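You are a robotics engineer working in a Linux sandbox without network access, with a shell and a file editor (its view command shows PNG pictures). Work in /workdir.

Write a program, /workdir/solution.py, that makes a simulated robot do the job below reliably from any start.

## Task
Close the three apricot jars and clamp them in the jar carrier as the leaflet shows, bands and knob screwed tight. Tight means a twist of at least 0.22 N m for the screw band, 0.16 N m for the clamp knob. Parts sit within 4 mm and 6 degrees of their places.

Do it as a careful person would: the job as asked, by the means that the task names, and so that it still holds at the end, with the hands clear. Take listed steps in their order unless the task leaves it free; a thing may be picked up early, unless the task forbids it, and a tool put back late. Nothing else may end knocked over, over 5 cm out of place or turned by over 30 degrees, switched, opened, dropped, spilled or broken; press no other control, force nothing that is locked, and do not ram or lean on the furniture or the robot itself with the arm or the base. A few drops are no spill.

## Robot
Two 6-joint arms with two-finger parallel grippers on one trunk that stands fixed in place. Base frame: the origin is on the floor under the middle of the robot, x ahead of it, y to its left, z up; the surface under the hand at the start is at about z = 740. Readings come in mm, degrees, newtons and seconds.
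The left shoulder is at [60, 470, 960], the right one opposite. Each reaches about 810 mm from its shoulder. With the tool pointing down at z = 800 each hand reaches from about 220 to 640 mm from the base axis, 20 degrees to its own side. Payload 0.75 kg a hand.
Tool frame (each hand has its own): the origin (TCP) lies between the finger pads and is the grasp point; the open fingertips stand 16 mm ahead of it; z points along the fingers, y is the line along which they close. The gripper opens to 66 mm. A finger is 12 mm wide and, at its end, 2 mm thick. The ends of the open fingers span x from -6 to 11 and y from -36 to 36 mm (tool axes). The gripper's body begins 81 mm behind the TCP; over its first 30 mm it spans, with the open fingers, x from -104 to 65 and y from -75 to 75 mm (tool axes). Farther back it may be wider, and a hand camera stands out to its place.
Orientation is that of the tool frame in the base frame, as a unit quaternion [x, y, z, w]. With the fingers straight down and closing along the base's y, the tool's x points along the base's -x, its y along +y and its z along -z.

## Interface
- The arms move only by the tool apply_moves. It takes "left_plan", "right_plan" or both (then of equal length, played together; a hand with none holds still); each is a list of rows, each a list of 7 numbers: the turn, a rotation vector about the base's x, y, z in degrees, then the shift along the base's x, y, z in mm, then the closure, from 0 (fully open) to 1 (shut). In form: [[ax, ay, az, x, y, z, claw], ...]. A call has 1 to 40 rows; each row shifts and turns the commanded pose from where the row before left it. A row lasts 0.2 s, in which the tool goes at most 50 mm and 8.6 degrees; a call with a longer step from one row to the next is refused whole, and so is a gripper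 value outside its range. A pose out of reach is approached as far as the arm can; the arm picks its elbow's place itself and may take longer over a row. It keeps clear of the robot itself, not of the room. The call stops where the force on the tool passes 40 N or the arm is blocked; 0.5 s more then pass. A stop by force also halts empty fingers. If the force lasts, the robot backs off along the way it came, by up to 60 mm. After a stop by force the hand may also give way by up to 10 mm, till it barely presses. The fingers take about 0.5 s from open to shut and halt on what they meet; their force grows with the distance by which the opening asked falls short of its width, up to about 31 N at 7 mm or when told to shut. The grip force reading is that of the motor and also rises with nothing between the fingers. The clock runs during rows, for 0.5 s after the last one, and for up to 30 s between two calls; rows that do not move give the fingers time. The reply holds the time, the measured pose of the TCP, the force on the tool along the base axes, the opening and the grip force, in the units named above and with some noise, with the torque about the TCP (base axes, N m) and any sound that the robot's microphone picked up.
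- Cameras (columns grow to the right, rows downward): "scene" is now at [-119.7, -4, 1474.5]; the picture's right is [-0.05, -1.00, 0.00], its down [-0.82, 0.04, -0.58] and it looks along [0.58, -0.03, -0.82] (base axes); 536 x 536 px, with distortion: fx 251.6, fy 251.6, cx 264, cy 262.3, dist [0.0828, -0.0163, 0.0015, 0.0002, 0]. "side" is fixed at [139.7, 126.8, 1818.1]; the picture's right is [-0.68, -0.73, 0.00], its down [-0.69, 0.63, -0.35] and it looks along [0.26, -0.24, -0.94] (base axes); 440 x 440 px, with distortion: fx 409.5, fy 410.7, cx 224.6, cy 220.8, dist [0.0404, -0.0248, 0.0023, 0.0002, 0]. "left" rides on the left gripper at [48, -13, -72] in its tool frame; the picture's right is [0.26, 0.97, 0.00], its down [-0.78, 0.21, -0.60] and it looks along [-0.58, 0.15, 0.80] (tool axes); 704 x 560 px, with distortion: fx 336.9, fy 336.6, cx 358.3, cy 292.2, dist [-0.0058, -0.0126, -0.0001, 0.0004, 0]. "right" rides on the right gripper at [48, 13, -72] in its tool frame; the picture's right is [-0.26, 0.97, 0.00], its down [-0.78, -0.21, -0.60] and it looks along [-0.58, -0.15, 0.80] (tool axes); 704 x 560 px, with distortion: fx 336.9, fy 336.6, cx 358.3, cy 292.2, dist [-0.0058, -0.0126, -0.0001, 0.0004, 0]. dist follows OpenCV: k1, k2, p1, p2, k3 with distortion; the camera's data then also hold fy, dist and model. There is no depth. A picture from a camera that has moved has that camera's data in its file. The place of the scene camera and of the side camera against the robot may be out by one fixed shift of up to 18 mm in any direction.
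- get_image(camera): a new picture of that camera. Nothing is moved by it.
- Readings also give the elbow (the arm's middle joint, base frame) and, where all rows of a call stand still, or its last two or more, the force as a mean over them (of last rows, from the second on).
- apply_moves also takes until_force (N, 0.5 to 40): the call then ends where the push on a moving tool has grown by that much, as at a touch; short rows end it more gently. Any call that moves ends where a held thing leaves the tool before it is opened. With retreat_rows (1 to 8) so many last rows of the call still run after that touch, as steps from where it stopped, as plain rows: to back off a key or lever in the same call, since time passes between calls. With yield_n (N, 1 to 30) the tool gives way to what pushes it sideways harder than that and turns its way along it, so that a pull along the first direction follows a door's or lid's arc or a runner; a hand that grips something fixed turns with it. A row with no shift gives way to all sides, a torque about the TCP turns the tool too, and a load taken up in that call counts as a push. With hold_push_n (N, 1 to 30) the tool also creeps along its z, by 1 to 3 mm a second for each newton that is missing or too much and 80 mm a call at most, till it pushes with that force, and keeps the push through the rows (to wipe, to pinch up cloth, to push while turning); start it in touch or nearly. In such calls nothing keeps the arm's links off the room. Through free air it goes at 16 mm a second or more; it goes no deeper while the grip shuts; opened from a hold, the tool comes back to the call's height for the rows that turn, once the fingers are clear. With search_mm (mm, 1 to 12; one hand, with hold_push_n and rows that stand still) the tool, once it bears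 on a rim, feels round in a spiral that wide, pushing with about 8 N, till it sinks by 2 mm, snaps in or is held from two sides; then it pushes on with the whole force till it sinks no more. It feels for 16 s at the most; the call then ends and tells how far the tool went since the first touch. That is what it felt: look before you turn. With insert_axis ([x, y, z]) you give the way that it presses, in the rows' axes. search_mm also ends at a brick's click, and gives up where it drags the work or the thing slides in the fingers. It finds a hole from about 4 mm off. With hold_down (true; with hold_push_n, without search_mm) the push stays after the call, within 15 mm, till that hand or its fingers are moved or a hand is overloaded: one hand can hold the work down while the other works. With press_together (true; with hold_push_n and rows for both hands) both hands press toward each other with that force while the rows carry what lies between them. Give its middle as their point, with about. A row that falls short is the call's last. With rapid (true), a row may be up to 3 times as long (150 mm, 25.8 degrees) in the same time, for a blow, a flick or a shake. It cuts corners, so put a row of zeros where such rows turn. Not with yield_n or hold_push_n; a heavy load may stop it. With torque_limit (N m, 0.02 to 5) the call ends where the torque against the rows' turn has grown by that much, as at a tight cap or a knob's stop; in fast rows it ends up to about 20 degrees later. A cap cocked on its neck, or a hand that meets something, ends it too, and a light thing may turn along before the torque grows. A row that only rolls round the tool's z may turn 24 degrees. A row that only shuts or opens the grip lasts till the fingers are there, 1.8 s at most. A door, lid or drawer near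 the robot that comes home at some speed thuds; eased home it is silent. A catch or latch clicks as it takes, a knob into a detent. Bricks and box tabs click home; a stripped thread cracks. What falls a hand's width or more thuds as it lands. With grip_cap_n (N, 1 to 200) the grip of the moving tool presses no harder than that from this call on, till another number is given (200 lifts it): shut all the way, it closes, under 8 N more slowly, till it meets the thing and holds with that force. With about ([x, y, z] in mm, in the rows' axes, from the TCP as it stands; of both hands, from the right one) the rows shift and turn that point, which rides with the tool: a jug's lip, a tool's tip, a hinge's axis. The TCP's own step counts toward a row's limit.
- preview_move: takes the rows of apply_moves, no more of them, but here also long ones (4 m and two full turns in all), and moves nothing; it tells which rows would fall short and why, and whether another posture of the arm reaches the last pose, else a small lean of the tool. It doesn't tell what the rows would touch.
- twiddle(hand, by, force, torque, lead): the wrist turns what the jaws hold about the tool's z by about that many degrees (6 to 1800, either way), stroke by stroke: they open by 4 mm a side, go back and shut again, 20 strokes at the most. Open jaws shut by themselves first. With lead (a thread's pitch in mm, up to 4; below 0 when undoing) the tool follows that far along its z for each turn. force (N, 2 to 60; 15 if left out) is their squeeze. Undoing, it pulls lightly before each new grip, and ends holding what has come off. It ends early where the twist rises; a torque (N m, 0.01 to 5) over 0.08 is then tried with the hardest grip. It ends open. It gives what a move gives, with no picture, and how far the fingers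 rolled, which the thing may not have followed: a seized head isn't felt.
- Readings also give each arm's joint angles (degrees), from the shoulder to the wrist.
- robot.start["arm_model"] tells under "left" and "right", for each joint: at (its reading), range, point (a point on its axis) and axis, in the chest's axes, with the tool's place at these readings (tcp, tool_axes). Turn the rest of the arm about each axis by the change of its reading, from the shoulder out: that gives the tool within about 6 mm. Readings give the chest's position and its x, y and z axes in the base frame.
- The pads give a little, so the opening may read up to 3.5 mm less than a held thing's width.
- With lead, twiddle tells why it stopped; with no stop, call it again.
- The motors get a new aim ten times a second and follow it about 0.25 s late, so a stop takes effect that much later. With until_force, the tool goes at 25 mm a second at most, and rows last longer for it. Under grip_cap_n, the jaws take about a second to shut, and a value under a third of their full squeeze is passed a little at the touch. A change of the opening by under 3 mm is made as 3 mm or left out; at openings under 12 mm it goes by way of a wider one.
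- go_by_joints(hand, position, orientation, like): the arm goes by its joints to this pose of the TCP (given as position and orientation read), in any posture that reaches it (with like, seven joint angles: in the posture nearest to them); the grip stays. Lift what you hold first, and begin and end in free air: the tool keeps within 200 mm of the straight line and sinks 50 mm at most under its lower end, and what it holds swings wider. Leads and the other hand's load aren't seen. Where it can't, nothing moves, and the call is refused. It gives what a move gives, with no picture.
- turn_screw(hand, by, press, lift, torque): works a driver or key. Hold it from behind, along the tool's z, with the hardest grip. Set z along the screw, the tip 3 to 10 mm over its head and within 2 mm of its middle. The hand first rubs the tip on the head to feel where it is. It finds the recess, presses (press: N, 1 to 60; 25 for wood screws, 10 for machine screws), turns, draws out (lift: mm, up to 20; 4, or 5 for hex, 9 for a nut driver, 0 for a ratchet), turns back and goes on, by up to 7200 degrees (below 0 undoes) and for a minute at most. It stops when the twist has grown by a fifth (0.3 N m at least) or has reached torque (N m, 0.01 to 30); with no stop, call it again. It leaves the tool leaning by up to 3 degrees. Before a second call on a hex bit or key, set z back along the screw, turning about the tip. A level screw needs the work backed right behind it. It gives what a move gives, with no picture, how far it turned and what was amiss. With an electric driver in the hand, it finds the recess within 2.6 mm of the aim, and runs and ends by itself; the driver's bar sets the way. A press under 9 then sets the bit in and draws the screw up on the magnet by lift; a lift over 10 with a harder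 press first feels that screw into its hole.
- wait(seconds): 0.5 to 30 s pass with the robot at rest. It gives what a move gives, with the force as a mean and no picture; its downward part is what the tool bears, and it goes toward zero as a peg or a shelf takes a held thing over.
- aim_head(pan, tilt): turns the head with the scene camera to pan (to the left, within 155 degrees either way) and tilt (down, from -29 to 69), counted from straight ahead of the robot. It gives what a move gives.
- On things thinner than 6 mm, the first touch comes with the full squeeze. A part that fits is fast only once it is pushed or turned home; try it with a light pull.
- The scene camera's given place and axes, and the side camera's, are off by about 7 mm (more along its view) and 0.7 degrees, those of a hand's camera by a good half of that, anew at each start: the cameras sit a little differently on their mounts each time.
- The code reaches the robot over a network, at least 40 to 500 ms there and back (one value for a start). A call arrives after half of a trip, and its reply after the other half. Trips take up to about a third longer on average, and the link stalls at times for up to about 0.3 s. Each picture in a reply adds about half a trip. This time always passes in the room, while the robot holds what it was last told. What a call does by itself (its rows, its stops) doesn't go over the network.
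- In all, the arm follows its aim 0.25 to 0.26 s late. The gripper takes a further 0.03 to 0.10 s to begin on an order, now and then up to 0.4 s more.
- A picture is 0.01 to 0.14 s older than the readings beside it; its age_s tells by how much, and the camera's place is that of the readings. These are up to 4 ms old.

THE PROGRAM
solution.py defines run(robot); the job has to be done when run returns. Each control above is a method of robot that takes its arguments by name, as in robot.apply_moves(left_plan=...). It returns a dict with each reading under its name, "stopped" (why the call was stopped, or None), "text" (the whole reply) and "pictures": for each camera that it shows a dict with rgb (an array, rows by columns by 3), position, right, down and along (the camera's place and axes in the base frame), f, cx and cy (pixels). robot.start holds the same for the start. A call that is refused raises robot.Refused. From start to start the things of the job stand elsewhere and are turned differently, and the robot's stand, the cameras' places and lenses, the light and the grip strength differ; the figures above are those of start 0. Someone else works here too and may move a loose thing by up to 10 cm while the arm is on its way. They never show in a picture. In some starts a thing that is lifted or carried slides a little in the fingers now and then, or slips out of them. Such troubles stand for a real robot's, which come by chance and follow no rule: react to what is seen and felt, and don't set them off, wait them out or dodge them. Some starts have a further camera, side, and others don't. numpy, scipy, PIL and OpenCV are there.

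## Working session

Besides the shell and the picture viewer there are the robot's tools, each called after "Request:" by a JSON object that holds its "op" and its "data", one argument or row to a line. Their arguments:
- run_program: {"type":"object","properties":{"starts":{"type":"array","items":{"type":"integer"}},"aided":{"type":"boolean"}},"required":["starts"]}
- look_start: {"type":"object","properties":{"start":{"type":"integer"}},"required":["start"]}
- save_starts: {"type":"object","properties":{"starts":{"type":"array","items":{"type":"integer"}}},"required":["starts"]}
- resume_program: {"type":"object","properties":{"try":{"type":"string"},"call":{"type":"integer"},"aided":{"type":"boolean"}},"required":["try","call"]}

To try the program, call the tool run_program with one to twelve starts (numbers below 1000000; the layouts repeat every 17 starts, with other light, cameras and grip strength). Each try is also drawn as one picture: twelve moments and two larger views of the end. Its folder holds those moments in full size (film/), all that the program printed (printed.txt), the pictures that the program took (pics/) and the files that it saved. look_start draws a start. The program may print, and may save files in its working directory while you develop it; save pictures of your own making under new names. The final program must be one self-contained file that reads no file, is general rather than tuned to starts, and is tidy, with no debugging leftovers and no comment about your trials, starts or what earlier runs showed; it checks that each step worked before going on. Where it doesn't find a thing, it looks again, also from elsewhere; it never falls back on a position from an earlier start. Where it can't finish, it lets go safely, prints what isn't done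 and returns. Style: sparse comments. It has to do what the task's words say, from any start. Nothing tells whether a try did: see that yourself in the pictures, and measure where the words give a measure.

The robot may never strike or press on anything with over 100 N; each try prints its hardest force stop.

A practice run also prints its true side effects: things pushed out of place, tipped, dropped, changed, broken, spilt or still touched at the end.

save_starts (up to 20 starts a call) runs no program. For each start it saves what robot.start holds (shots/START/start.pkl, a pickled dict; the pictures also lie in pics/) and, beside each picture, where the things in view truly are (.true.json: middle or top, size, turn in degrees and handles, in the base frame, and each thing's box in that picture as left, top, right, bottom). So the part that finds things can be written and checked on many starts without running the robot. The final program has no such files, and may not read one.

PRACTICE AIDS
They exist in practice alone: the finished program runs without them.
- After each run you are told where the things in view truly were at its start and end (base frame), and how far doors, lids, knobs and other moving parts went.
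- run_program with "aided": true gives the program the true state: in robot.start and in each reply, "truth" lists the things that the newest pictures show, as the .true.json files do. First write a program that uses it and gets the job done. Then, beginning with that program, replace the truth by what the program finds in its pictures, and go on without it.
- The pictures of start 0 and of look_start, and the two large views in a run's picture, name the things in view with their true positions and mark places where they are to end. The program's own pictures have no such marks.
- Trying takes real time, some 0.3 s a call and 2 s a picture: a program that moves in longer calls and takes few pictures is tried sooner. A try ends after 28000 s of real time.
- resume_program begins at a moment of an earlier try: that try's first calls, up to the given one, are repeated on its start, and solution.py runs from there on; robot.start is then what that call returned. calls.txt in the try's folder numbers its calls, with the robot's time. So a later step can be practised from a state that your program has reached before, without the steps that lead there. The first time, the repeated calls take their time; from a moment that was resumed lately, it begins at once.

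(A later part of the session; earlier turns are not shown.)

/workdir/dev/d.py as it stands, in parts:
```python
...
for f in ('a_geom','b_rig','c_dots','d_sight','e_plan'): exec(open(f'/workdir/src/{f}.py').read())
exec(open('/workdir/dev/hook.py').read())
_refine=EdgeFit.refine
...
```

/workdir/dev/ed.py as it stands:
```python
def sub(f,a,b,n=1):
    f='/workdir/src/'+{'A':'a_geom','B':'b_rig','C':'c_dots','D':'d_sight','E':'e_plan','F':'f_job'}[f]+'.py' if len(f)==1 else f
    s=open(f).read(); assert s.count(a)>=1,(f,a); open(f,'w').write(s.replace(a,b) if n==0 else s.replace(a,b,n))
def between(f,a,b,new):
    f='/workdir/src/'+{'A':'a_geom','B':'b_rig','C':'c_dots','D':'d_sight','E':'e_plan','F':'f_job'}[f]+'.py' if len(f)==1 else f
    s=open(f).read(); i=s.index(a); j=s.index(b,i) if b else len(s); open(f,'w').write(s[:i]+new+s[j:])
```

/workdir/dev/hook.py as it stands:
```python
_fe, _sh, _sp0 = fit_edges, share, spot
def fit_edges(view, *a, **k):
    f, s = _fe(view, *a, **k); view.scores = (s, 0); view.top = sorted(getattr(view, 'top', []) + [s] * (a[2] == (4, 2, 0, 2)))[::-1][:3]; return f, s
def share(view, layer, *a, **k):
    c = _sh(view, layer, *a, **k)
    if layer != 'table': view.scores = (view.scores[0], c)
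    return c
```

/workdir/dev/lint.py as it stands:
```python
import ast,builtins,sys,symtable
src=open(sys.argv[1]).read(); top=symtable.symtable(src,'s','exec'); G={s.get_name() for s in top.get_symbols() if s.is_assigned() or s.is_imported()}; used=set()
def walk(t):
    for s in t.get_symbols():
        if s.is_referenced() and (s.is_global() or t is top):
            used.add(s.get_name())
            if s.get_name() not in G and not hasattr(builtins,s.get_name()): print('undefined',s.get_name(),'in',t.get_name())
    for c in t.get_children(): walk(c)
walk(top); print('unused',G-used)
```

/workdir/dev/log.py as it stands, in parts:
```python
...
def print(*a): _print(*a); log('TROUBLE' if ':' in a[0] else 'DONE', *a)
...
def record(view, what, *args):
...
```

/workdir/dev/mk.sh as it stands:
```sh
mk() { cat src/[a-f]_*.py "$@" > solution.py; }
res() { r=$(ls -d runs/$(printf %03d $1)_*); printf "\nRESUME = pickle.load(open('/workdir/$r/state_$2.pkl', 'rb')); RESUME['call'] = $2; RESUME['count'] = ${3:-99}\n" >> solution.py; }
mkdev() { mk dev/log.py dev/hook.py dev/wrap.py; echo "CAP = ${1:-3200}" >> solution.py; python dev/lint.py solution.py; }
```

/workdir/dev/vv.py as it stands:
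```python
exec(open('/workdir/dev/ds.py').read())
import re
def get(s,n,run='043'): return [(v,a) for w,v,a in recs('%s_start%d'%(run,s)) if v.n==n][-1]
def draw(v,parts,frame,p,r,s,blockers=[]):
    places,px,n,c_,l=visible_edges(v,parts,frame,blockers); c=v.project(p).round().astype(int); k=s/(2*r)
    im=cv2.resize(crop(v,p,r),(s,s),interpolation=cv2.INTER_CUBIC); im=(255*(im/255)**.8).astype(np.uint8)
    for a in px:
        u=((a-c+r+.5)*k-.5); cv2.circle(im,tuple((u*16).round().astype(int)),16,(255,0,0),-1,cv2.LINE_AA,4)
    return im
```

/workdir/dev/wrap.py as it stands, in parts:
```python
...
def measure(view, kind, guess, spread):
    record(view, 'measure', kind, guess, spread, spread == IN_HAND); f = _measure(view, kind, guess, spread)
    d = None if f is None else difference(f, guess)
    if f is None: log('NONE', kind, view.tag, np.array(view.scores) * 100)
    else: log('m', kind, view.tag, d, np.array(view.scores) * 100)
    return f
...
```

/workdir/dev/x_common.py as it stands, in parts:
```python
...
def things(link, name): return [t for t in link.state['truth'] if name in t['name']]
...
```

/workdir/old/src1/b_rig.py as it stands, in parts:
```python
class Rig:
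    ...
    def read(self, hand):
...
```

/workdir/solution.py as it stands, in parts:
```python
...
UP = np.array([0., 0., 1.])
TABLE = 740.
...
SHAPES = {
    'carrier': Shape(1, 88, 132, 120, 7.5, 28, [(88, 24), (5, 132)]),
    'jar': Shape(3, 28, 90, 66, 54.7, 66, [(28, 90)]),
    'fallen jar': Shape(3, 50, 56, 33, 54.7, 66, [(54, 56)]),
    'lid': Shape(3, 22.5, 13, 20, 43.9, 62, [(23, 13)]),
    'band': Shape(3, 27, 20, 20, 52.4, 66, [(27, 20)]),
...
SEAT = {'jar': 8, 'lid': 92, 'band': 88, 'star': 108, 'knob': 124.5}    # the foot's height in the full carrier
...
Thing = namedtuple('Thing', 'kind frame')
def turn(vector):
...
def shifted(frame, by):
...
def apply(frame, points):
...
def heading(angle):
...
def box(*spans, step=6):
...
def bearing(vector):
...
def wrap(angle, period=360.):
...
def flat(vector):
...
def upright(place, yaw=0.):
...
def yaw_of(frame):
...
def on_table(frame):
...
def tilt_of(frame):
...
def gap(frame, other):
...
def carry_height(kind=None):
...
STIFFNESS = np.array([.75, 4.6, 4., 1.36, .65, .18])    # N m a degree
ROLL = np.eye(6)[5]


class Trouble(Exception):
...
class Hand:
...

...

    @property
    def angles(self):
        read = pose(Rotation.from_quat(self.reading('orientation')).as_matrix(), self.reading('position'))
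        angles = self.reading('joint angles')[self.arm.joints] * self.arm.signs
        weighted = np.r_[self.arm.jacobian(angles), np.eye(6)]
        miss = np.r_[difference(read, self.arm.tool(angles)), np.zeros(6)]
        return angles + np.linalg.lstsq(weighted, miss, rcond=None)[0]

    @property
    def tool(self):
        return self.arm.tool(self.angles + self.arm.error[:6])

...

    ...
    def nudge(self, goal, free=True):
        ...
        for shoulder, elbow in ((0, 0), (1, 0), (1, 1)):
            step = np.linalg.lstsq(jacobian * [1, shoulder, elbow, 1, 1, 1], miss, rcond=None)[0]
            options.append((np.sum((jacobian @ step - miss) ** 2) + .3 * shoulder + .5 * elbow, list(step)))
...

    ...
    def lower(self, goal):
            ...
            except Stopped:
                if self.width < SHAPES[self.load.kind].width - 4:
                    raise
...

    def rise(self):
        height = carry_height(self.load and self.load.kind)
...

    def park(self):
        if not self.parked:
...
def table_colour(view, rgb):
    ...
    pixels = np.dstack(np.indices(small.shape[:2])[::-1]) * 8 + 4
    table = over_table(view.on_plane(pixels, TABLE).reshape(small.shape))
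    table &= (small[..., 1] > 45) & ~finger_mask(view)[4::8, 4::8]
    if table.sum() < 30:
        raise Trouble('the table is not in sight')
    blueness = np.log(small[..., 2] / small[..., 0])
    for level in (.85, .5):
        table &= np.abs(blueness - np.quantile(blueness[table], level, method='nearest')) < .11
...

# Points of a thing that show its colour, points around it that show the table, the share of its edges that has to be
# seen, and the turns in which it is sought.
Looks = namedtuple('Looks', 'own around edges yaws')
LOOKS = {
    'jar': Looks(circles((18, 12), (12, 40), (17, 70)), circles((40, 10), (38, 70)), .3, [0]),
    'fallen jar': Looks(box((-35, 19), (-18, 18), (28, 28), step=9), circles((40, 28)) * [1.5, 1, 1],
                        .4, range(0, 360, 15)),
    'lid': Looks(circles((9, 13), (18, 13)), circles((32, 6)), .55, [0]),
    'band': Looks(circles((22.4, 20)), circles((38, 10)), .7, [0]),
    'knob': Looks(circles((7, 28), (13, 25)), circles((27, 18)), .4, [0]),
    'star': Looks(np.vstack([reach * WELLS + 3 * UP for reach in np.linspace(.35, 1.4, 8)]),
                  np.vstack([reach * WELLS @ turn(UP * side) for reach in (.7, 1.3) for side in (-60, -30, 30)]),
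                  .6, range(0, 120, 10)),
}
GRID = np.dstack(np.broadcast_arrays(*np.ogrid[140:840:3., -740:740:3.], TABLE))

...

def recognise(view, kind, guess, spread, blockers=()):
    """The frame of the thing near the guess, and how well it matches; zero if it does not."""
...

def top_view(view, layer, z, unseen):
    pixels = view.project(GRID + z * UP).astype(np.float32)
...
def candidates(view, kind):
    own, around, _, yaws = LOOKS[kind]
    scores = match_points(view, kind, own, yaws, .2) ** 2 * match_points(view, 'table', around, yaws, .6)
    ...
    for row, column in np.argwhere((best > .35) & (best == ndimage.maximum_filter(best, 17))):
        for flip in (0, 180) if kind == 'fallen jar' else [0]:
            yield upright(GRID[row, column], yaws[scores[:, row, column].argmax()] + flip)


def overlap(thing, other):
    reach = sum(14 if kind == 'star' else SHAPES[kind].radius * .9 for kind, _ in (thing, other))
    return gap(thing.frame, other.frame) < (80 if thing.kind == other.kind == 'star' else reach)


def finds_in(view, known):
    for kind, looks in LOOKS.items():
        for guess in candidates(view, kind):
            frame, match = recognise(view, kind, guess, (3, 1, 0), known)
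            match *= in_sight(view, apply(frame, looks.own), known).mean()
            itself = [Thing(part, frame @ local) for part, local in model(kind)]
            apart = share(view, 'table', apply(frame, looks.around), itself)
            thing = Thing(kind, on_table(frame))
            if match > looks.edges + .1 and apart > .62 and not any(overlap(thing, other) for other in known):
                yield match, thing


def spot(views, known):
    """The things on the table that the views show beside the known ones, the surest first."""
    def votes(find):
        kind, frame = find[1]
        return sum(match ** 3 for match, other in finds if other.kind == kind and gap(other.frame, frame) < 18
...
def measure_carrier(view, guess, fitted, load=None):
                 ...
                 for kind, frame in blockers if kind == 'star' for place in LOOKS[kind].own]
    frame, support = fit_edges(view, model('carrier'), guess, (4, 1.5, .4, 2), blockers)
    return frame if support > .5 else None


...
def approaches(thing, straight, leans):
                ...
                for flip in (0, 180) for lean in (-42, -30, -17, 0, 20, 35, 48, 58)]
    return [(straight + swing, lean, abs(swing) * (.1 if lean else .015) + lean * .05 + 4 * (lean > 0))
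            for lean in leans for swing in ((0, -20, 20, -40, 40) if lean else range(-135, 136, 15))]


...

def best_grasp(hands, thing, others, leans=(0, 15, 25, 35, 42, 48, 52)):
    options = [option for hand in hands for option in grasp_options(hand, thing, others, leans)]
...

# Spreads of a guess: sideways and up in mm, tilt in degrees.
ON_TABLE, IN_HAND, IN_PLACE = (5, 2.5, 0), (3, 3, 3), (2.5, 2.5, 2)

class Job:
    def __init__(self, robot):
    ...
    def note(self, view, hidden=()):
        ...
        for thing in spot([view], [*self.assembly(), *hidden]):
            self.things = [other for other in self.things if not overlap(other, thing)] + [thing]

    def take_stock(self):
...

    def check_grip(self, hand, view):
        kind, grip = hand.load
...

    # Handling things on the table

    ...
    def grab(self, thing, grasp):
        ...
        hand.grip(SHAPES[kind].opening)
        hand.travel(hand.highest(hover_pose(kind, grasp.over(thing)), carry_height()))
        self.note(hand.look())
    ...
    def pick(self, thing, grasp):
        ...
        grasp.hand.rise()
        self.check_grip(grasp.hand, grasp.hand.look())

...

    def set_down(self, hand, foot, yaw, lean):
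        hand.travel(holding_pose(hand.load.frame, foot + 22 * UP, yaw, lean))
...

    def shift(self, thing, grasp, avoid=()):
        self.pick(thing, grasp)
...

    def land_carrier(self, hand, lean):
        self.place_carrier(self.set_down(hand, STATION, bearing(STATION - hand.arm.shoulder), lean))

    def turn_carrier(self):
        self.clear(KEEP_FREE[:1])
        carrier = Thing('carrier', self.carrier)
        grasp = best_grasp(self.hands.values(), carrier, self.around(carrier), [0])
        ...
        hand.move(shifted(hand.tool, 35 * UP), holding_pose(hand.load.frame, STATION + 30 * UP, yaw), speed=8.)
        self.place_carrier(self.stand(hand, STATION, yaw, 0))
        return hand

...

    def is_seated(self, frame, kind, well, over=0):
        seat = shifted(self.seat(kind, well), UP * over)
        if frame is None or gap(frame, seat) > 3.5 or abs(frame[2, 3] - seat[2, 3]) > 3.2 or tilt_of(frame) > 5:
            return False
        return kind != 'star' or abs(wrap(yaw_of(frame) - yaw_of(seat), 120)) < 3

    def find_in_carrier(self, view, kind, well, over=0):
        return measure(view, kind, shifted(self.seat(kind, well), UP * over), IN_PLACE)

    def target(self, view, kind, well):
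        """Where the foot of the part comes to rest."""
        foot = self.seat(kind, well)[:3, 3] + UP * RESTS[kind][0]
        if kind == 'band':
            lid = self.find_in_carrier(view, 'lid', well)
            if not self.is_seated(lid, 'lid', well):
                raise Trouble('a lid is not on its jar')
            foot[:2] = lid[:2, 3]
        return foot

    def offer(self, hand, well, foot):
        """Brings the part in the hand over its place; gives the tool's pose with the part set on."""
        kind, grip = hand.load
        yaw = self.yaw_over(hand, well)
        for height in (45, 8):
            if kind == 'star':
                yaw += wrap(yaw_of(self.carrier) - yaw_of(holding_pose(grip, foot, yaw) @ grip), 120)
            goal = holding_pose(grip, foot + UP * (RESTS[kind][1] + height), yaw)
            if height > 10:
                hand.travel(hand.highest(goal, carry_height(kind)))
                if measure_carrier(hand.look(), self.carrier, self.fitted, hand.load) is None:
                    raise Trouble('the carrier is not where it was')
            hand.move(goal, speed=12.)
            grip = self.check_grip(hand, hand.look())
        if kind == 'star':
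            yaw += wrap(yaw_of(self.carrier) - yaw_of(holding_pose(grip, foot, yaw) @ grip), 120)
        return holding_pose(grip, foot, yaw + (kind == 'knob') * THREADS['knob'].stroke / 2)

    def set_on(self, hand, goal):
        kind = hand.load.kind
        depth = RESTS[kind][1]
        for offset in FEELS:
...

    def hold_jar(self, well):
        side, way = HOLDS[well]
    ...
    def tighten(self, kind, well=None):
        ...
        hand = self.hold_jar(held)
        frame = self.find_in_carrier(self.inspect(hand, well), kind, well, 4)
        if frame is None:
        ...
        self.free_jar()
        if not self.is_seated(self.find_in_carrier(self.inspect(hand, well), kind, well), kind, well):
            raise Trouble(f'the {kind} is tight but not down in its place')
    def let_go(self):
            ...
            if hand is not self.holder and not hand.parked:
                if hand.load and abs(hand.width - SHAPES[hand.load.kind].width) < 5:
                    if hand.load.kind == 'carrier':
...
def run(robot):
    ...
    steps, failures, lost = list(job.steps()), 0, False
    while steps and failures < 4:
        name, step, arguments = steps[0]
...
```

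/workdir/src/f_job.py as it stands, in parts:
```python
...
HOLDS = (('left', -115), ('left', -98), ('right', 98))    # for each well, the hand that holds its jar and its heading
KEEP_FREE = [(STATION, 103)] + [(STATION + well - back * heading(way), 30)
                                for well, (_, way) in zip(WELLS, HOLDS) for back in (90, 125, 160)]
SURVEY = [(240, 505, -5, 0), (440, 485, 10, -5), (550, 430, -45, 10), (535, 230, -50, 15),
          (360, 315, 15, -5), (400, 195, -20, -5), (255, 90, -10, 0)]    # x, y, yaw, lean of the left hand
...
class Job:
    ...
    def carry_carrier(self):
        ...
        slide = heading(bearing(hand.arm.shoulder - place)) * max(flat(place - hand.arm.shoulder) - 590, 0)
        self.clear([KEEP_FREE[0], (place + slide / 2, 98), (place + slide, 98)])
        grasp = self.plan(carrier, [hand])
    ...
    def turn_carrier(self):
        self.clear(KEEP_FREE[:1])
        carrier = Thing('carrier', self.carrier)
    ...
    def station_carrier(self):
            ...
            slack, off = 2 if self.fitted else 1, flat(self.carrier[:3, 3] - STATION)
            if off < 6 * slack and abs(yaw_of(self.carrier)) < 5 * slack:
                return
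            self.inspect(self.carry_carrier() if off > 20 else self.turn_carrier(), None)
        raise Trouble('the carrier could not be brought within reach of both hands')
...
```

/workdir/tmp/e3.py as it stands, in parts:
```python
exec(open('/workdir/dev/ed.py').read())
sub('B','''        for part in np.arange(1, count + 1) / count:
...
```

```bash
cd /workdir; cat > tmp/e4.py <<'E'
exec(open('/workdir/dev/ed.py').read())
# rig
sub('B',"[1, shoulder, elbow, 1, 1, 1], miss, rcond=None)","[1, shoulder, elbow, 1, 1, 1], miss, rcond=.015)")
sub('B','''    @property
    def speed(self):''','''    @property
    def cruise(self):
        """The height at which the hand and its load pass over everything."""
        if not self.load:
            return carry_height()
        kind, grip = self.load
        return carry_height(kind) + max(-self.tool[2, :3] @ grip[:3, 3] - SHAPES[kind].grip, 0)

    @property
    def speed(self):''')
sub('B',"                if self.width < SHAPES[self.load.kind].width - 4:","                if self.width < EMPTY:")
sub('B',"ROLL = np.eye(6)[5]\n","ROLL = np.eye(6)[5]\nEMPTY = 3    # shut fingers that are less far apart hold nothing\n")
between('B','    def rise(self):','    def park(self):','''    def over(self, goal):
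        return self.highest(goal, self.cruise)

    def rise(self):
        if self.tool[2, 3] < self.cruise - 15:
            first = self.highest(self.tool, min(self.tool[2, 3] + 25, self.cruise))
            self.move(first, self.over(self.tool), speed=self.speed * .7)
        if self.unsure:
            self.jump(shifted(self.tool, 3 * UP), self.angles)

    def travel(self, goal):
        """Up, across and down to the goal."""
        self.rise()
        self.move(self.over(goal), goal, speed=self.speed)

''')
# sight
sub('D','''    table = over_table(view.on_plane(pixels, TABLE).reshape(small.shape))
    table &= (small[..., 1] > 45) & ~finger_mask(view)[4::8, 4::8]
    if table.sum() < 30:
        raise Trouble('the table is not in sight')
    blueness = np.log(small[..., 2] / small[..., 0])
''','''    table, blueness = ~finger_mask(view)[4::8, 4::8], np.log(small[..., 2] / small[..., 0])
    for likely in (small[..., 1] > 45, over_table(view.on_plane(pixels, TABLE).reshape(small.shape))):
        if np.sum(table & likely) >= 30:
            table &= likely
''')
between('D','# Points of a thing that show','GRID = ','''# Points of a thing that show its colour, points around it that show the table, the share of its edges that has to be
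# seen from far and from near, and the turns in which it is sought.
Looks = namedtuple('Looks', 'own around far near yaws')
LOOKS = {
    'jar': Looks(circles((18, 12), (12, 40), (17, 70)), circles((40, 10), (38, 70)), .4, .45, [0]),
    'fallen jar': Looks(box((-35, 19), (-18, 18), (28, 28), step=9), circles((40, 28)) * [1.5, 1, 1],
                        .5, .58, range(0, 360, 15)),
    'lid': Looks(circles((9, 13), (18, 13)), circles((32, 6)), .65, .55, [0]),
    'band': Looks(circles((22.4, 20)), circles((38, 10)), .8, .7, [0]),
    'knob': Looks(circles((7, 28), (13, 25)), circles((27, 18)), .5, .45, [0]),
    'star': Looks(np.vstack([reach * WELLS + 3 * UP for reach in np.linspace(.35, 1.4, 8)]),
                  np.vstack([reach * WELLS @ turn(UP * side) for reach in (.7, 1.3) for side in (-60, -30, 30)]),
                  .7, .6, range(0, 120, 10)),
}
''')
between('D','def recognise(','def top_view(','''def fit_thing(view, kind, guess, spread, blockers=()):
    """A spread tells how far the guess may be off: sideways and up in mm, and its tilt in degrees."""
    return fit_edges(view, model(kind), guess, (*spread, 12 if kind == 'knob' else 4), blockers)


def both_ways(kind, frame):
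    return [frame, frame @ upright([-8, 0, 0], 180)] if kind == 'fallen jar' else [frame]


def measure(view, kind, guess, spread):
    """The frame of a thing that is near the guess, or None."""
    frame, support = max((fit_thing(view, kind, way, spread) for way in both_ways(kind, guess)), key=lambda fit: fit[1])
    return frame if support > LOOKS[kind].near and share(view, kind, apply(frame, LOOKS[kind].own)) > .2 else None


def measure_load(view, load):
    """The load with the grip that the view shows, in which it may have slid down; None if it is not seen."""
    fits = []
    for drop in np.arange(0, SHAPES[load.kind].height / 2.5, 6):
        fits.append(fit_thing(view, load.kind, shifted(view.tool @ load.frame, -UP * drop), (3, 3, 3)))
        if fits[-1][1] > .75:
            break
    frame, support = max(fits, key=lambda fit: fit[1])
    return Thing(load.kind, np.linalg.inv(view.tool) @ frame) if support > LOOKS[load.kind].near else None


''')
sub('D','''    own, around, _, yaws = LOOKS[kind]''','''    own, around, *_, yaws = LOOKS[kind]''')
sub('D','''        for flip in (0, 180) if kind == 'fallen jar' else [0]:
            yield upright(GRID[row, column], yaws[scores[:, row, column].argmax()] + flip)
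''','''        yield from both_ways(kind, upright(GRID[row, column], yaws[scores[:, row, column].argmax()]))
''')
between('D','def overlap(','def spot(','''def overlap(thing, other):
    """Whether two finds cannot both be there."""
    cores = [apply(frame, box((-20, 16), (0, 0), (0, 0)) if kind == 'fallen jar' else [0 * UP])
             for kind, frame in (thing, other)]
    reach = sum({'star': 14, 'fallen jar': 25}.get(kind, .9 * SHAPES[kind].radius) for kind, _ in (thing, other))
    return flat(cores[0][:, None] - cores[1]).min() < (80 if thing.kind == other.kind == 'star' else reach)


def finds_in(view, known):
    for kind, looks in LOOKS.items():
        for guess in candidates(view, kind):
            frame, match = fit_thing(view, kind, guess, (3, 1, 0), known)
            own, itself = apply(frame, looks.own), [Thing(part, frame @ local) for part, local in model(kind)]
            match *= share(view, kind, own, known) * in_sight(view, own, known).mean()
            apart = share(view, 'table', apply(frame, looks.around), itself)
            thing = Thing(kind, on_table(frame))
            if match > looks.far and apart > .62 and not any(overlap(thing, other) for other in known):
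                yield match, thing


''')
sub('D','''    frame, support = fit_edges(view, model('carrier'), guess, (4, 1.5, .4, 2), blockers)
    return frame if support > .5 else None
''','''    for yaw in (0, 10, -10, 20, -20):
        frame, support = fit_edges(view, model('carrier'), guess @ upright(0 * UP, yaw), (4, 1.5, .4, 2), blockers)
        if support > .55:
            return frame
    return None
''')
# plan
sub('E','''    return [(straight + swing, lean, abs(swing) * (.1 if lean else .015) + lean * .05 + 4 * (lean > 0))
            for lean in leans for swing in ((0, -20, 20, -40, 40) if lean else range(-135, 136, 15))]
''','''    return [(straight + swing, lean, abs(swing) * (.1 if lean else .015) + abs(lean) * .05 + 4 * (lean != 0))
            for lean in leans for swing in (range(-135, 136, 15) if lean < 20 else (0, -20, 20, -40, 40))]
''')
sub('E',"leans=(0, 15, 25, 35, 42, 48, 52)","leans=(-28, -15, 0, 15, 25, 35, 42, 48, 52)")
# job
between('F','# Spreads of a guess','class Job','''ON_TABLE, IN_PLACE = (5, 2.5, 0), (2.5, 2.5, 2)    # spreads of a guess


''')
sub('F','''            self.things = [other for other in self.things if not overlap(other, thing)] + [thing]
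''','''            if all(other.kind == thing.kind for other in self.things if overlap(other, thing)):
                self.things = [other for other in self.things if not overlap(other, thing)] + [thing]
''')
between('F','    def check_grip(','    # Handling things','''    def regard(self, hand):
        """Brings the grip up to date; tells whether the load is held well."""
        load = hand.load if hand.load.kind == 'carrier' else measure_load(hand.look(), hand.load)
        hand.load = load or hand.load
        return load is not None and abs(hand.width - SHAPES[load.kind].width) < 3.5

    def check_grip(self, hand):
        if not self.regard(hand):
            raise Trouble(f'the {hand.load.kind} is not held as it should be')

''')
sub('F',"        hand.travel(hand.highest(hover_pose(kind, grasp.over(thing)), carry_height()))","        hand.travel(hand.over(hover_pose(kind, grasp.over(thing))))")
sub('F',"        self.check_grip(grasp.hand, grasp.hand.look())","        self.check_grip(grasp.hand)")
between('F','    def set_down(','    def shift(','''    def touch_down(self, hand, foot, yaw, lean):
        """Lowers the load from a little over the table; tells how high it came to rest."""
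        self.regard(hand)
        goal = holding_pose(hand.load.frame, foot - 3 * UP, yaw, lean)
        above = shifted(goal, UP * (20 if hand.load.kind == 'carrier' else 12))
        hand.move(above, speed=8.)
        hand.settle(above, 1.5, 3, 1.)
        return hand.lower(goal) - 3

    def leave(self, hand):
        kind, grip = hand.load
        thing = Thing(kind, on_table(hand.tool @ grip))
        hand.release(SHAPES[kind].opening)
        hand.rise()
        return thing

    def put_aside(self, hand, avoid=()):
        """Sets the load down on a free spot; a fallen jar is stood up, or turned so that this can be done next."""
        if hand.load.kind == 'fallen jar' and 0 < lean_of(hand.load.frame @ LYING) < 78:
            hand.load = Thing('jar', hand.load.frame @ LYING)
        kind, avoid = hand.load.kind, [*KEEP_FREE, *avoid]
        swing, lean = 40 * (kind == 'fallen jar'), lean_of(hand.load.frame)
        for highest in (6, 6, 15, 15):
            held = Thing(kind, hand.tool @ hand.load.frame)
            foot = free_spot(hand, held, swing, lean, self.things + self.assembly(), avoid)
            yaw = bearing(foot - hand.arm.shoulder) + swing
            goal = holding_pose(hand.load.frame, foot + 22 * UP, yaw, lean)
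            hand.travel(hand.over(shifted(goal, 25 * heading(yaw))))
            view = hand.look()
            self.note(view, [Thing(kind, view.tool @ hand.load.frame)])
            if not self.within([(foot, SHAPES[kind].radius + 12)]):
                hand.travel(goal)
                if self.touch_down(hand, foot, yaw, lean) < highest:
                    self.things.append(self.leave(hand))
                    return self.things[-1]
            avoid.append((foot, 10))
        raise Trouble(f'there is no room to set the {kind} down')

''')
sub('F','''    def land_carrier(self, hand, lean):
        self.place_carrier(self.set_down(hand, STATION, bearing(STATION - hand.arm.shoulder), lean))
''','''    def land_carrier(self, hand, lean):
        yaw = bearing(STATION - hand.arm.shoulder)
        hand.travel(holding_pose(hand.load.frame, STATION + 22 * UP, yaw, lean))
        self.touch_down(hand, STATION, yaw, lean)
        self.place_carrier(self.leave(hand).frame)
''')
sub('F','''        self.place_carrier(self.stand(hand, STATION, yaw, 0))
''','''        self.touch_down(hand, STATION, yaw, 0)
        self.place_carrier(self.leave(hand).frame)
''')
between('F','    def is_seated(','    def hold_jar(','''    def is_seated(self, frame, kind, well, over=0):
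        seat = shifted(self.seat(kind, well), UP * over)
        if frame is None or gap(frame, seat) > 5.5 or not -6 < frame[2, 3] - seat[2, 3] < 3.2 or tilt_of(frame) > 5:
            return False
        return kind != 'star' or abs(wrap(yaw_of(frame) - yaw_of(seat), 120)) < 3

    def find_in_carrier(self, hand, kind, well, over=0):
        view = self.inspect(hand, well)
        return measure(view, kind, shifted(self.seat(kind, well), UP * over), IN_PLACE)

    def aim(self, hand, well, foot):
        """The tool's pose that stands its load on this foot."""
        (kind, grip), yaw = hand.load, self.yaw_over(hand, well)
        if kind == 'star':
            yaw += wrap(yaw_of(self.carrier) - yaw_of(holding_pose(grip, foot, yaw) @ grip), 120)
        return holding_pose(grip, foot, yaw)

    def offer(self, hand, well, foot):
        """Brings the load over its place."""
        rim = foot + UP * RESTS[hand.load.kind][1]
        hand.travel(hand.over(self.aim(hand, well, rim + 45 * UP)))
        frame = measure_carrier(hand.look(), self.carrier, self.fitted, hand.load)
        if frame is None or gap(frame, self.carrier) > 3 or abs(wrap(yaw_of(frame) - yaw_of(self.carrier))) > 3:
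            raise Trouble('the carrier is not where it was')
        for height in (45, 8):
            hand.move(self.aim(hand, well, rim + height * UP), speed=12.)
            self.check_grip(hand)

    def set_on(self, hand, well, foot):
        kind = hand.load.kind
        depth = RESTS[kind][1]
        highest = depth + 2 if kind == 'lid' else 3.5
        for offset in FEELS:
            aim = self.aim(hand, well, foot + offset)
            if kind == 'knob':
                aim = holding_pose(hand.load.frame, foot + offset, self.yaw_over(hand, well) + THREADS[kind].stroke / 2)
            hand.settle(shifted(aim, UP * (depth + 4)))
            height = hand.lower(aim)
            for _ in range(3):
                if kind != 'lid' and 2.5 < height < depth + 3:
                    hand.wiggle()
                    height = hand.lower(aim)
            if height >= highest and self.regard(hand):
                height = (hand.tool @ hand.load.frame)[2, 3] - foot[2]
            if height < highest and (kind != 'knob' or self.start_thread(hand)):
                return
        raise Trouble(f'the {kind} did not go on')

    def put_on(self, hand, well, below):
        kind = hand.load.kind
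        foot = np.r_[below[:2, 3], TABLE + SEAT[kind] + RESTS[kind][0]]
        self.offer(hand, well, foot)
        self.set_on(hand, well, foot)
        hand.release(SHAPES[kind].width + 12)
        self.fitted.append((kind, well))
        hand.rise()

    def take_off(self, hand, kind, well, frame):
        hand.grip(SHAPES[kind].width + 12)
        self.seize(hand, kind, frame, grasp_pose(kind, frame[:3, 3], self.yaw_over(hand, well), 0))
        self.fitted.remove((kind, well))
        hand.rise()

    def fit(self, kind, well=None, hand=None):
        """Sets a part on, unless it is there, and makes sure that it sits; gives its frame."""
        self.station_carrier()
        hand, below = hand or self.hands['left'], self.seat(kind, well)
        if (kind, well) not in self.fitted:
            thing, grasp = self.fetch(kind)
            hand = grasp.hand
            if kind == 'band':
                below = self.fit('lid', well, hand)
            else:
                self.inspect(hand, well)
                below = self.seat(kind, well)
            self.pick(thing, grasp)
            self.put_on(hand, well, below)
        for tries in range(3):
            frame = self.find_in_carrier(hand, kind, well, RESTS[kind][0])
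            if self.is_seated(frame, kind, well, RESTS[kind][0]):
                return frame
            if frame is None:
                self.fitted.remove((kind, well))
            if frame is None or kind == 'knob' or tries == 2:
                raise Trouble(f'the {kind} does not sit in its place')
            self.take_off(hand, kind, well, frame)
            self.put_on(hand, well, below)

''')
sub('F',"self.find_in_carrier(self.inspect(hand, well), kind, well, 4)","self.find_in_carrier(hand, kind, well, 4)")
sub('F',"self.find_in_carrier(self.inspect(hand, well), kind, well), kind, well)","self.find_in_carrier(hand, kind, well), kind, well)")
sub('F',"if hand.load and abs(hand.width - SHAPES[hand.load.kind].width) < 5:","if hand.load and hand.grip() > EMPTY:")
sub('F',"failures < 4","failures < 6")
E
python tmp/e4.py;  awk 'length>120 {print FILENAME": "FNR": "length}' src/*.py; . dev/mk.sh; mk; python dev/lint.py solution.py
```

```text
unused {'_', 'run'}
```

```bash
cd /workdir; cat > tmp/e5.py <<'E'
exec(open('/workdir/dev/ed.py').read())
sub('F','''    def aim(self, hand, well, foot):
        """The tool's pose that stands its load on this foot."""
        (kind, grip), yaw = hand.load, self.yaw_over(hand, well)
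''','''    def aim(self, hand, well, foot, roll=0.):
        """The tool's pose that stands its load on this foot."""
        (kind, grip), yaw = hand.load, self.yaw_over(hand, well) + roll
''')
sub('F','''            aim = self.aim(hand, well, foot + offset)
            if kind == 'knob':
                aim = holding_pose(hand.load.frame, foot + offset, self.yaw_over(hand, well) + THREADS[kind].stroke / 2)
''','''            aim = self.aim(hand, well, foot + offset, THREADS[kind].stroke / 2 if kind == 'knob' else 0)
''')
sub('F','''            goal = holding_pose(hand.load.frame, foot + 22 * UP, yaw, lean)
            hand.travel(hand.over(shifted(goal, 25 * heading(yaw))))
            view = hand.look()
            self.note(view, [Thing(kind, view.tool @ hand.load.frame)])
            if not self.within([(foot, SHAPES[kind].radius + 12)]):
                hand.travel(goal)
''','''            hand.travel(hand.over(holding_pose(hand.load.frame, foot + 25 * heading(yaw), yaw, lean)))
            view = hand.look()
            hand.load = measure_load(view, hand.load) or hand.load
            self.note(view, [Thing(kind, view.tool @ hand.load.frame)])
            if not self.within([(foot, SHAPES[kind].radius + 12)]):
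                hand.travel(holding_pose(hand.load.frame, foot + 22 * UP, yaw, lean))
''')
W='/workdir/dev/wrap.py'
sub(W,"record(view, 'measure', kind, guess, spread, spread == IN_HAND)","record(view, 'measure', kind, guess, spread, False)")
open(W,'a').write('''_ml = measure_load
def measure_load(view, load):
    g = view.tool @ load.frame; record(view, 'measure', load.kind, g, (3, 3, 3), True); r = _ml(view, load)
    if r is None: log('NONE', load.kind, view.tag, np.array(view.scores) * 100, 'w', view.width)
    else: log('m', load.kind, view.tag.replace('/regard', '').replace('/check_grip', ''), difference(view.tool @ r.frame, g), np.array([view.best, 1]) * 100)
    return r
''')
sub('/workdir/dev/hook.py',"view.scores = (s, 0);","view.scores = (s, 0); view.best = max(s, getattr(view, 'best', 0));")
sub(W,"else: log('m', kind, view.tag, d, np.array(view.scores) * 100)","else: log('m', kind, view.tag.replace('/find_in_carrier', ''), d, np.array([view.best, view.scores[1]]) * 100)")
E
python tmp/e5.py; cat > tmp/a1.py <<'E'
exec(open('/workdir/dev/vv.py').read())
st=pickle.load(open(f'/workdir/runs/043_start25/state_0.pkl','rb'))['start']
class H: pass
hands=[]
for s in HANDS: h=H(); h.arm=Arm(st,s); h.side=s; hands.append(h)
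C=upright([304,0,740.])
A=[Thing('carrier',C)]+[Thing(k,C@seat_of(k,w)) for k in ('jar','lid','band') for w in range(3)]
for kind,r in (('lid',114),('lid',126),('band',118),('band',130),('knob',110),('jar',120),('star',150)):
    o=[]
    for a in (0,30,60,90,120):
        t0=time.time(); g=best_grasp(hands,Thing(kind,upright(C[:3,3]+r*heading(a))),A if kind!='jar' else A[:3])
        o.append('%s %d/%d room %d'%(g.hand.side[0],g.yaw,g.lean,g.room))
    print(kind,r,*o,sep=' | ')
print(time.time()-t0)
for s,n in ((22,75),(26,213),(27,111),(27,189),(4,105)):
    v,a=get(s,n); L=Thing(a[0],np.linalg.inv(v.tool)@a[1]); r=measure_load(v,L); print(s,n,a[0],None if r is None else difference(v.tool@r.frame,a[1]),round(v.best,2))
E
python tmp/a1.py; python dev/sp.py 043_start4 043_start22
```

```text
lid | 114 | l -92/42 room -14 | l -125/0 room 4 | l -140/0 room 6 | l -75/25 room 13 | l -48/0 room 0
lid | 126 | l -91/42 room -6 | l -124/0 room 9 | l 40/0 room 16 | l -54/25 room 13 | l -33/0 room 2
band | 118 | l -37/15 room -16 | l -124/0 room 6 | l 39/0 room 9 | l -70/15 room 15 | l -33/0 room 1
band | 130 | l -91/42 room -4 | l -123/0 room 9 | l 40/0 room 20 | l -54/25 room 16 | l -33/0 room 0
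knob | 110 | l 51/-28 room -7 | l -125/0 room 3 | l -141/0 room 5 | l -85/15 room 15 | l -63/0 room 2
jar | 120 | l -7/15 room 11 | l -109/0 room 20 | l -50/0 room 19 | l -85/0 room 18 | l -48/0 room 11
star | 150 | l -90/42 room 16 | l -91/0 room 24 | l -46/0 room 24 | l -52/0 room 16 | l -198/0 room 10
0.14049506187438965
22 75 jar [ -1.7   1.  -28.4  -0.   -0.3   0. ] 0.85
26 213 star [-0.2 -0.  -0.  -0.1  0.6 -0.7] 0.86
27 111 lid [ 0.4 -1.3 -0.8  0.5 -2.8 -0. ] 1.0
27 189 knob [ 0.  -1.5 -1.3 -0.8 -1.3 -1.6] 0.76
4 105 fallen jar None 0.5
4 0 11 | 4 14 10 | 22 0 11 | 22 14 11 | jar 10 match,n,gap,rival [0.27 0.3  0.51 1.53] [1.  1.9 3.  5. ] [0.49 1.93 3.42 5.51] [0.   0.   0.14 0.32]
fallen jar 1 match,n,gap,rival [1.43 1.43 1.43 1.43] [5. 5. 5. 5.] [3.41 3.41 3.41 3.41] [0.31 0.31 0.31 0.31]
lid 12 match,n,gap,rival [3.   3.3  4.01 4.92] [3. 4. 5. 6.] [0.52 1.01 2.33 4.6 ] [0. 0. 0. 0.]
band 12 match,n,gap,rival [0.83 1.   2.   5.  ] [1. 1. 2. 5.] [0.91 1.27 2.76 5.72] [0. 0. 0. 0.]
knob 4 match,n,gap,rival [1.28 1.46 2.24 3.51] [3.  3.3 4.5 7. ] [2.54 2.56 2.73 3.69] [0. 0. 0. 0.]
star 4 match,n,gap,rival [1.94 2.33 3.48 4.14] [2.  2.6 4.  5. ] [2.06 2.07 3.63 5.71] [0. 0. 0. 0.]
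```

```bash
cd /workdir; cat > tmp/a1.py <<'E'
exec(open('/workdir/dev/vv.py').read())
st=pickle.load(open(f'/workdir/runs/043_start25/state_0.pkl','rb'))['start']
class H: pass
hands=[]
for s in HANDS: h=H(); h.arm=Arm(st,s); h.side=s; hands.append(h)
C=upright([304,0,740.])
A=[Thing('carrier',C)]+[Thing(k,C@seat_of(k,w)) for k in ('jar','lid','band') for w in range(3)]
for kind in ('band','knob','star'):
  print(kind,'rows r, columns angle 0..150 step 15')
  for r in ((125,140,155,170,185) if kind!='star' else (130,155,180)):
    o=[]
    for a in range(0,151,15):
        try: o.append('%4d'%best_grasp(hands,Thing(kind,upright(C[:3,3]+r*heading(a))),A).room)
        except Trouble: o.append('   -')
    print(r,*o)
E
python tmp/a1.py
```

```text
band rows r, columns angle 0..150 step 15
125   -8    7    9   12   15    9    9    9    2   -2   -7
140    3   12   11   19   19   13   10   10    6   -3  -19
155   16   13   16   17   18   17   20   21   10   -1  -16
170   16   16   24   31   31   31   33   23   12   -6  -40
185   20   22   38   47   45   45   46   20    4  -14  -51
knob rows r, columns angle 0..150 step 15
125   -3   11   15   15   15   15   15   13    2   -1   -5
140    8   13   14   14   14   15   16   15    6   -1  -19
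155   18   14   16   17   26   17   20   15   11    1  -16
170   17   16   24   31   39   31   33   14   12   -6  -39
185   20   22   38   47   53   46   46   20    5  -14  -48
star rows r, columns angle 0..150 step 15
130    5   12   10   14   21   10   10   10    0    2  -10
155   18   24   16   17   28   17   20   22   11    0  -15
180   15   17   34   41   51   41   42   21    8  -10  -45
```

```bash
cd /workdir; cat > tmp/e6.py <<'E'
exec(open('/workdir/dev/ed.py').read())
between('F','KEEP_FREE = ','SURVEY = ','''SITE = [(STATION, 103), (STATION + [100, 0, 0], 22)]    # places and radii; behind a full carrier no hand gets in
KEEP_FREE = SITE + [(STATION + well - back * heading(way), 30)
                    for well, (_, way) in zip(WELLS, HOLDS) for back in (90, 125, 160)]
''')
sub('F',"self.clear([KEEP_FREE[0], (place + slide / 2, 98), (place + slide, 98)])","self.clear([*SITE, (place + slide / 2, 98), (place + slide, 98)])")
sub('F',"self.clear(KEEP_FREE[:1])","self.clear(SITE)")
sub('F','''            if off < 6 * slack and abs(yaw_of(self.carrier)) < 5 * slack:
                return
''','''            if off < 6 * slack and abs(yaw_of(self.carrier)) < 5 * slack:
                return self.clear(SITE[1:])
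''')
E
python tmp/e6.py; sed -n '/574 #92/,+4p' runs/043_start22/out.txt | cut -c1-140; . dev/mk.sh; mkdev 3600
```

```text
574 #92 m fallen jar fetch/shift/pick [ 0.2  0.  -0.5  0.1 -0.3  0.1] [ 77.3 100. ]
583 #92 short put_aside/travel/move/_send2 , approached as far as the arm can: row 16 (row 16: the arm can't take that pose from this postur
590 #94 m jar put_aside/set_down/stand [ 0.4 -0.1  0.  -0.1 -0.4 -0. ] [78.  97.7]
614 #95 c <lambda>/fit/inspect [-0.  -0.5 -0.1 -0.2 -0.2 -0.1] 86
624 #97 m jar fit/pick/grab [-0.5 -0.2  0.5  0.  -0.   0. ] [69.7 85.9]
undefined RESUME in _init
undefined RESUME in _jinit
undefined RESUME in _rest
unused {'_', '_st', 'sys', 'CAP', 'as_things', '_sp0'}
```

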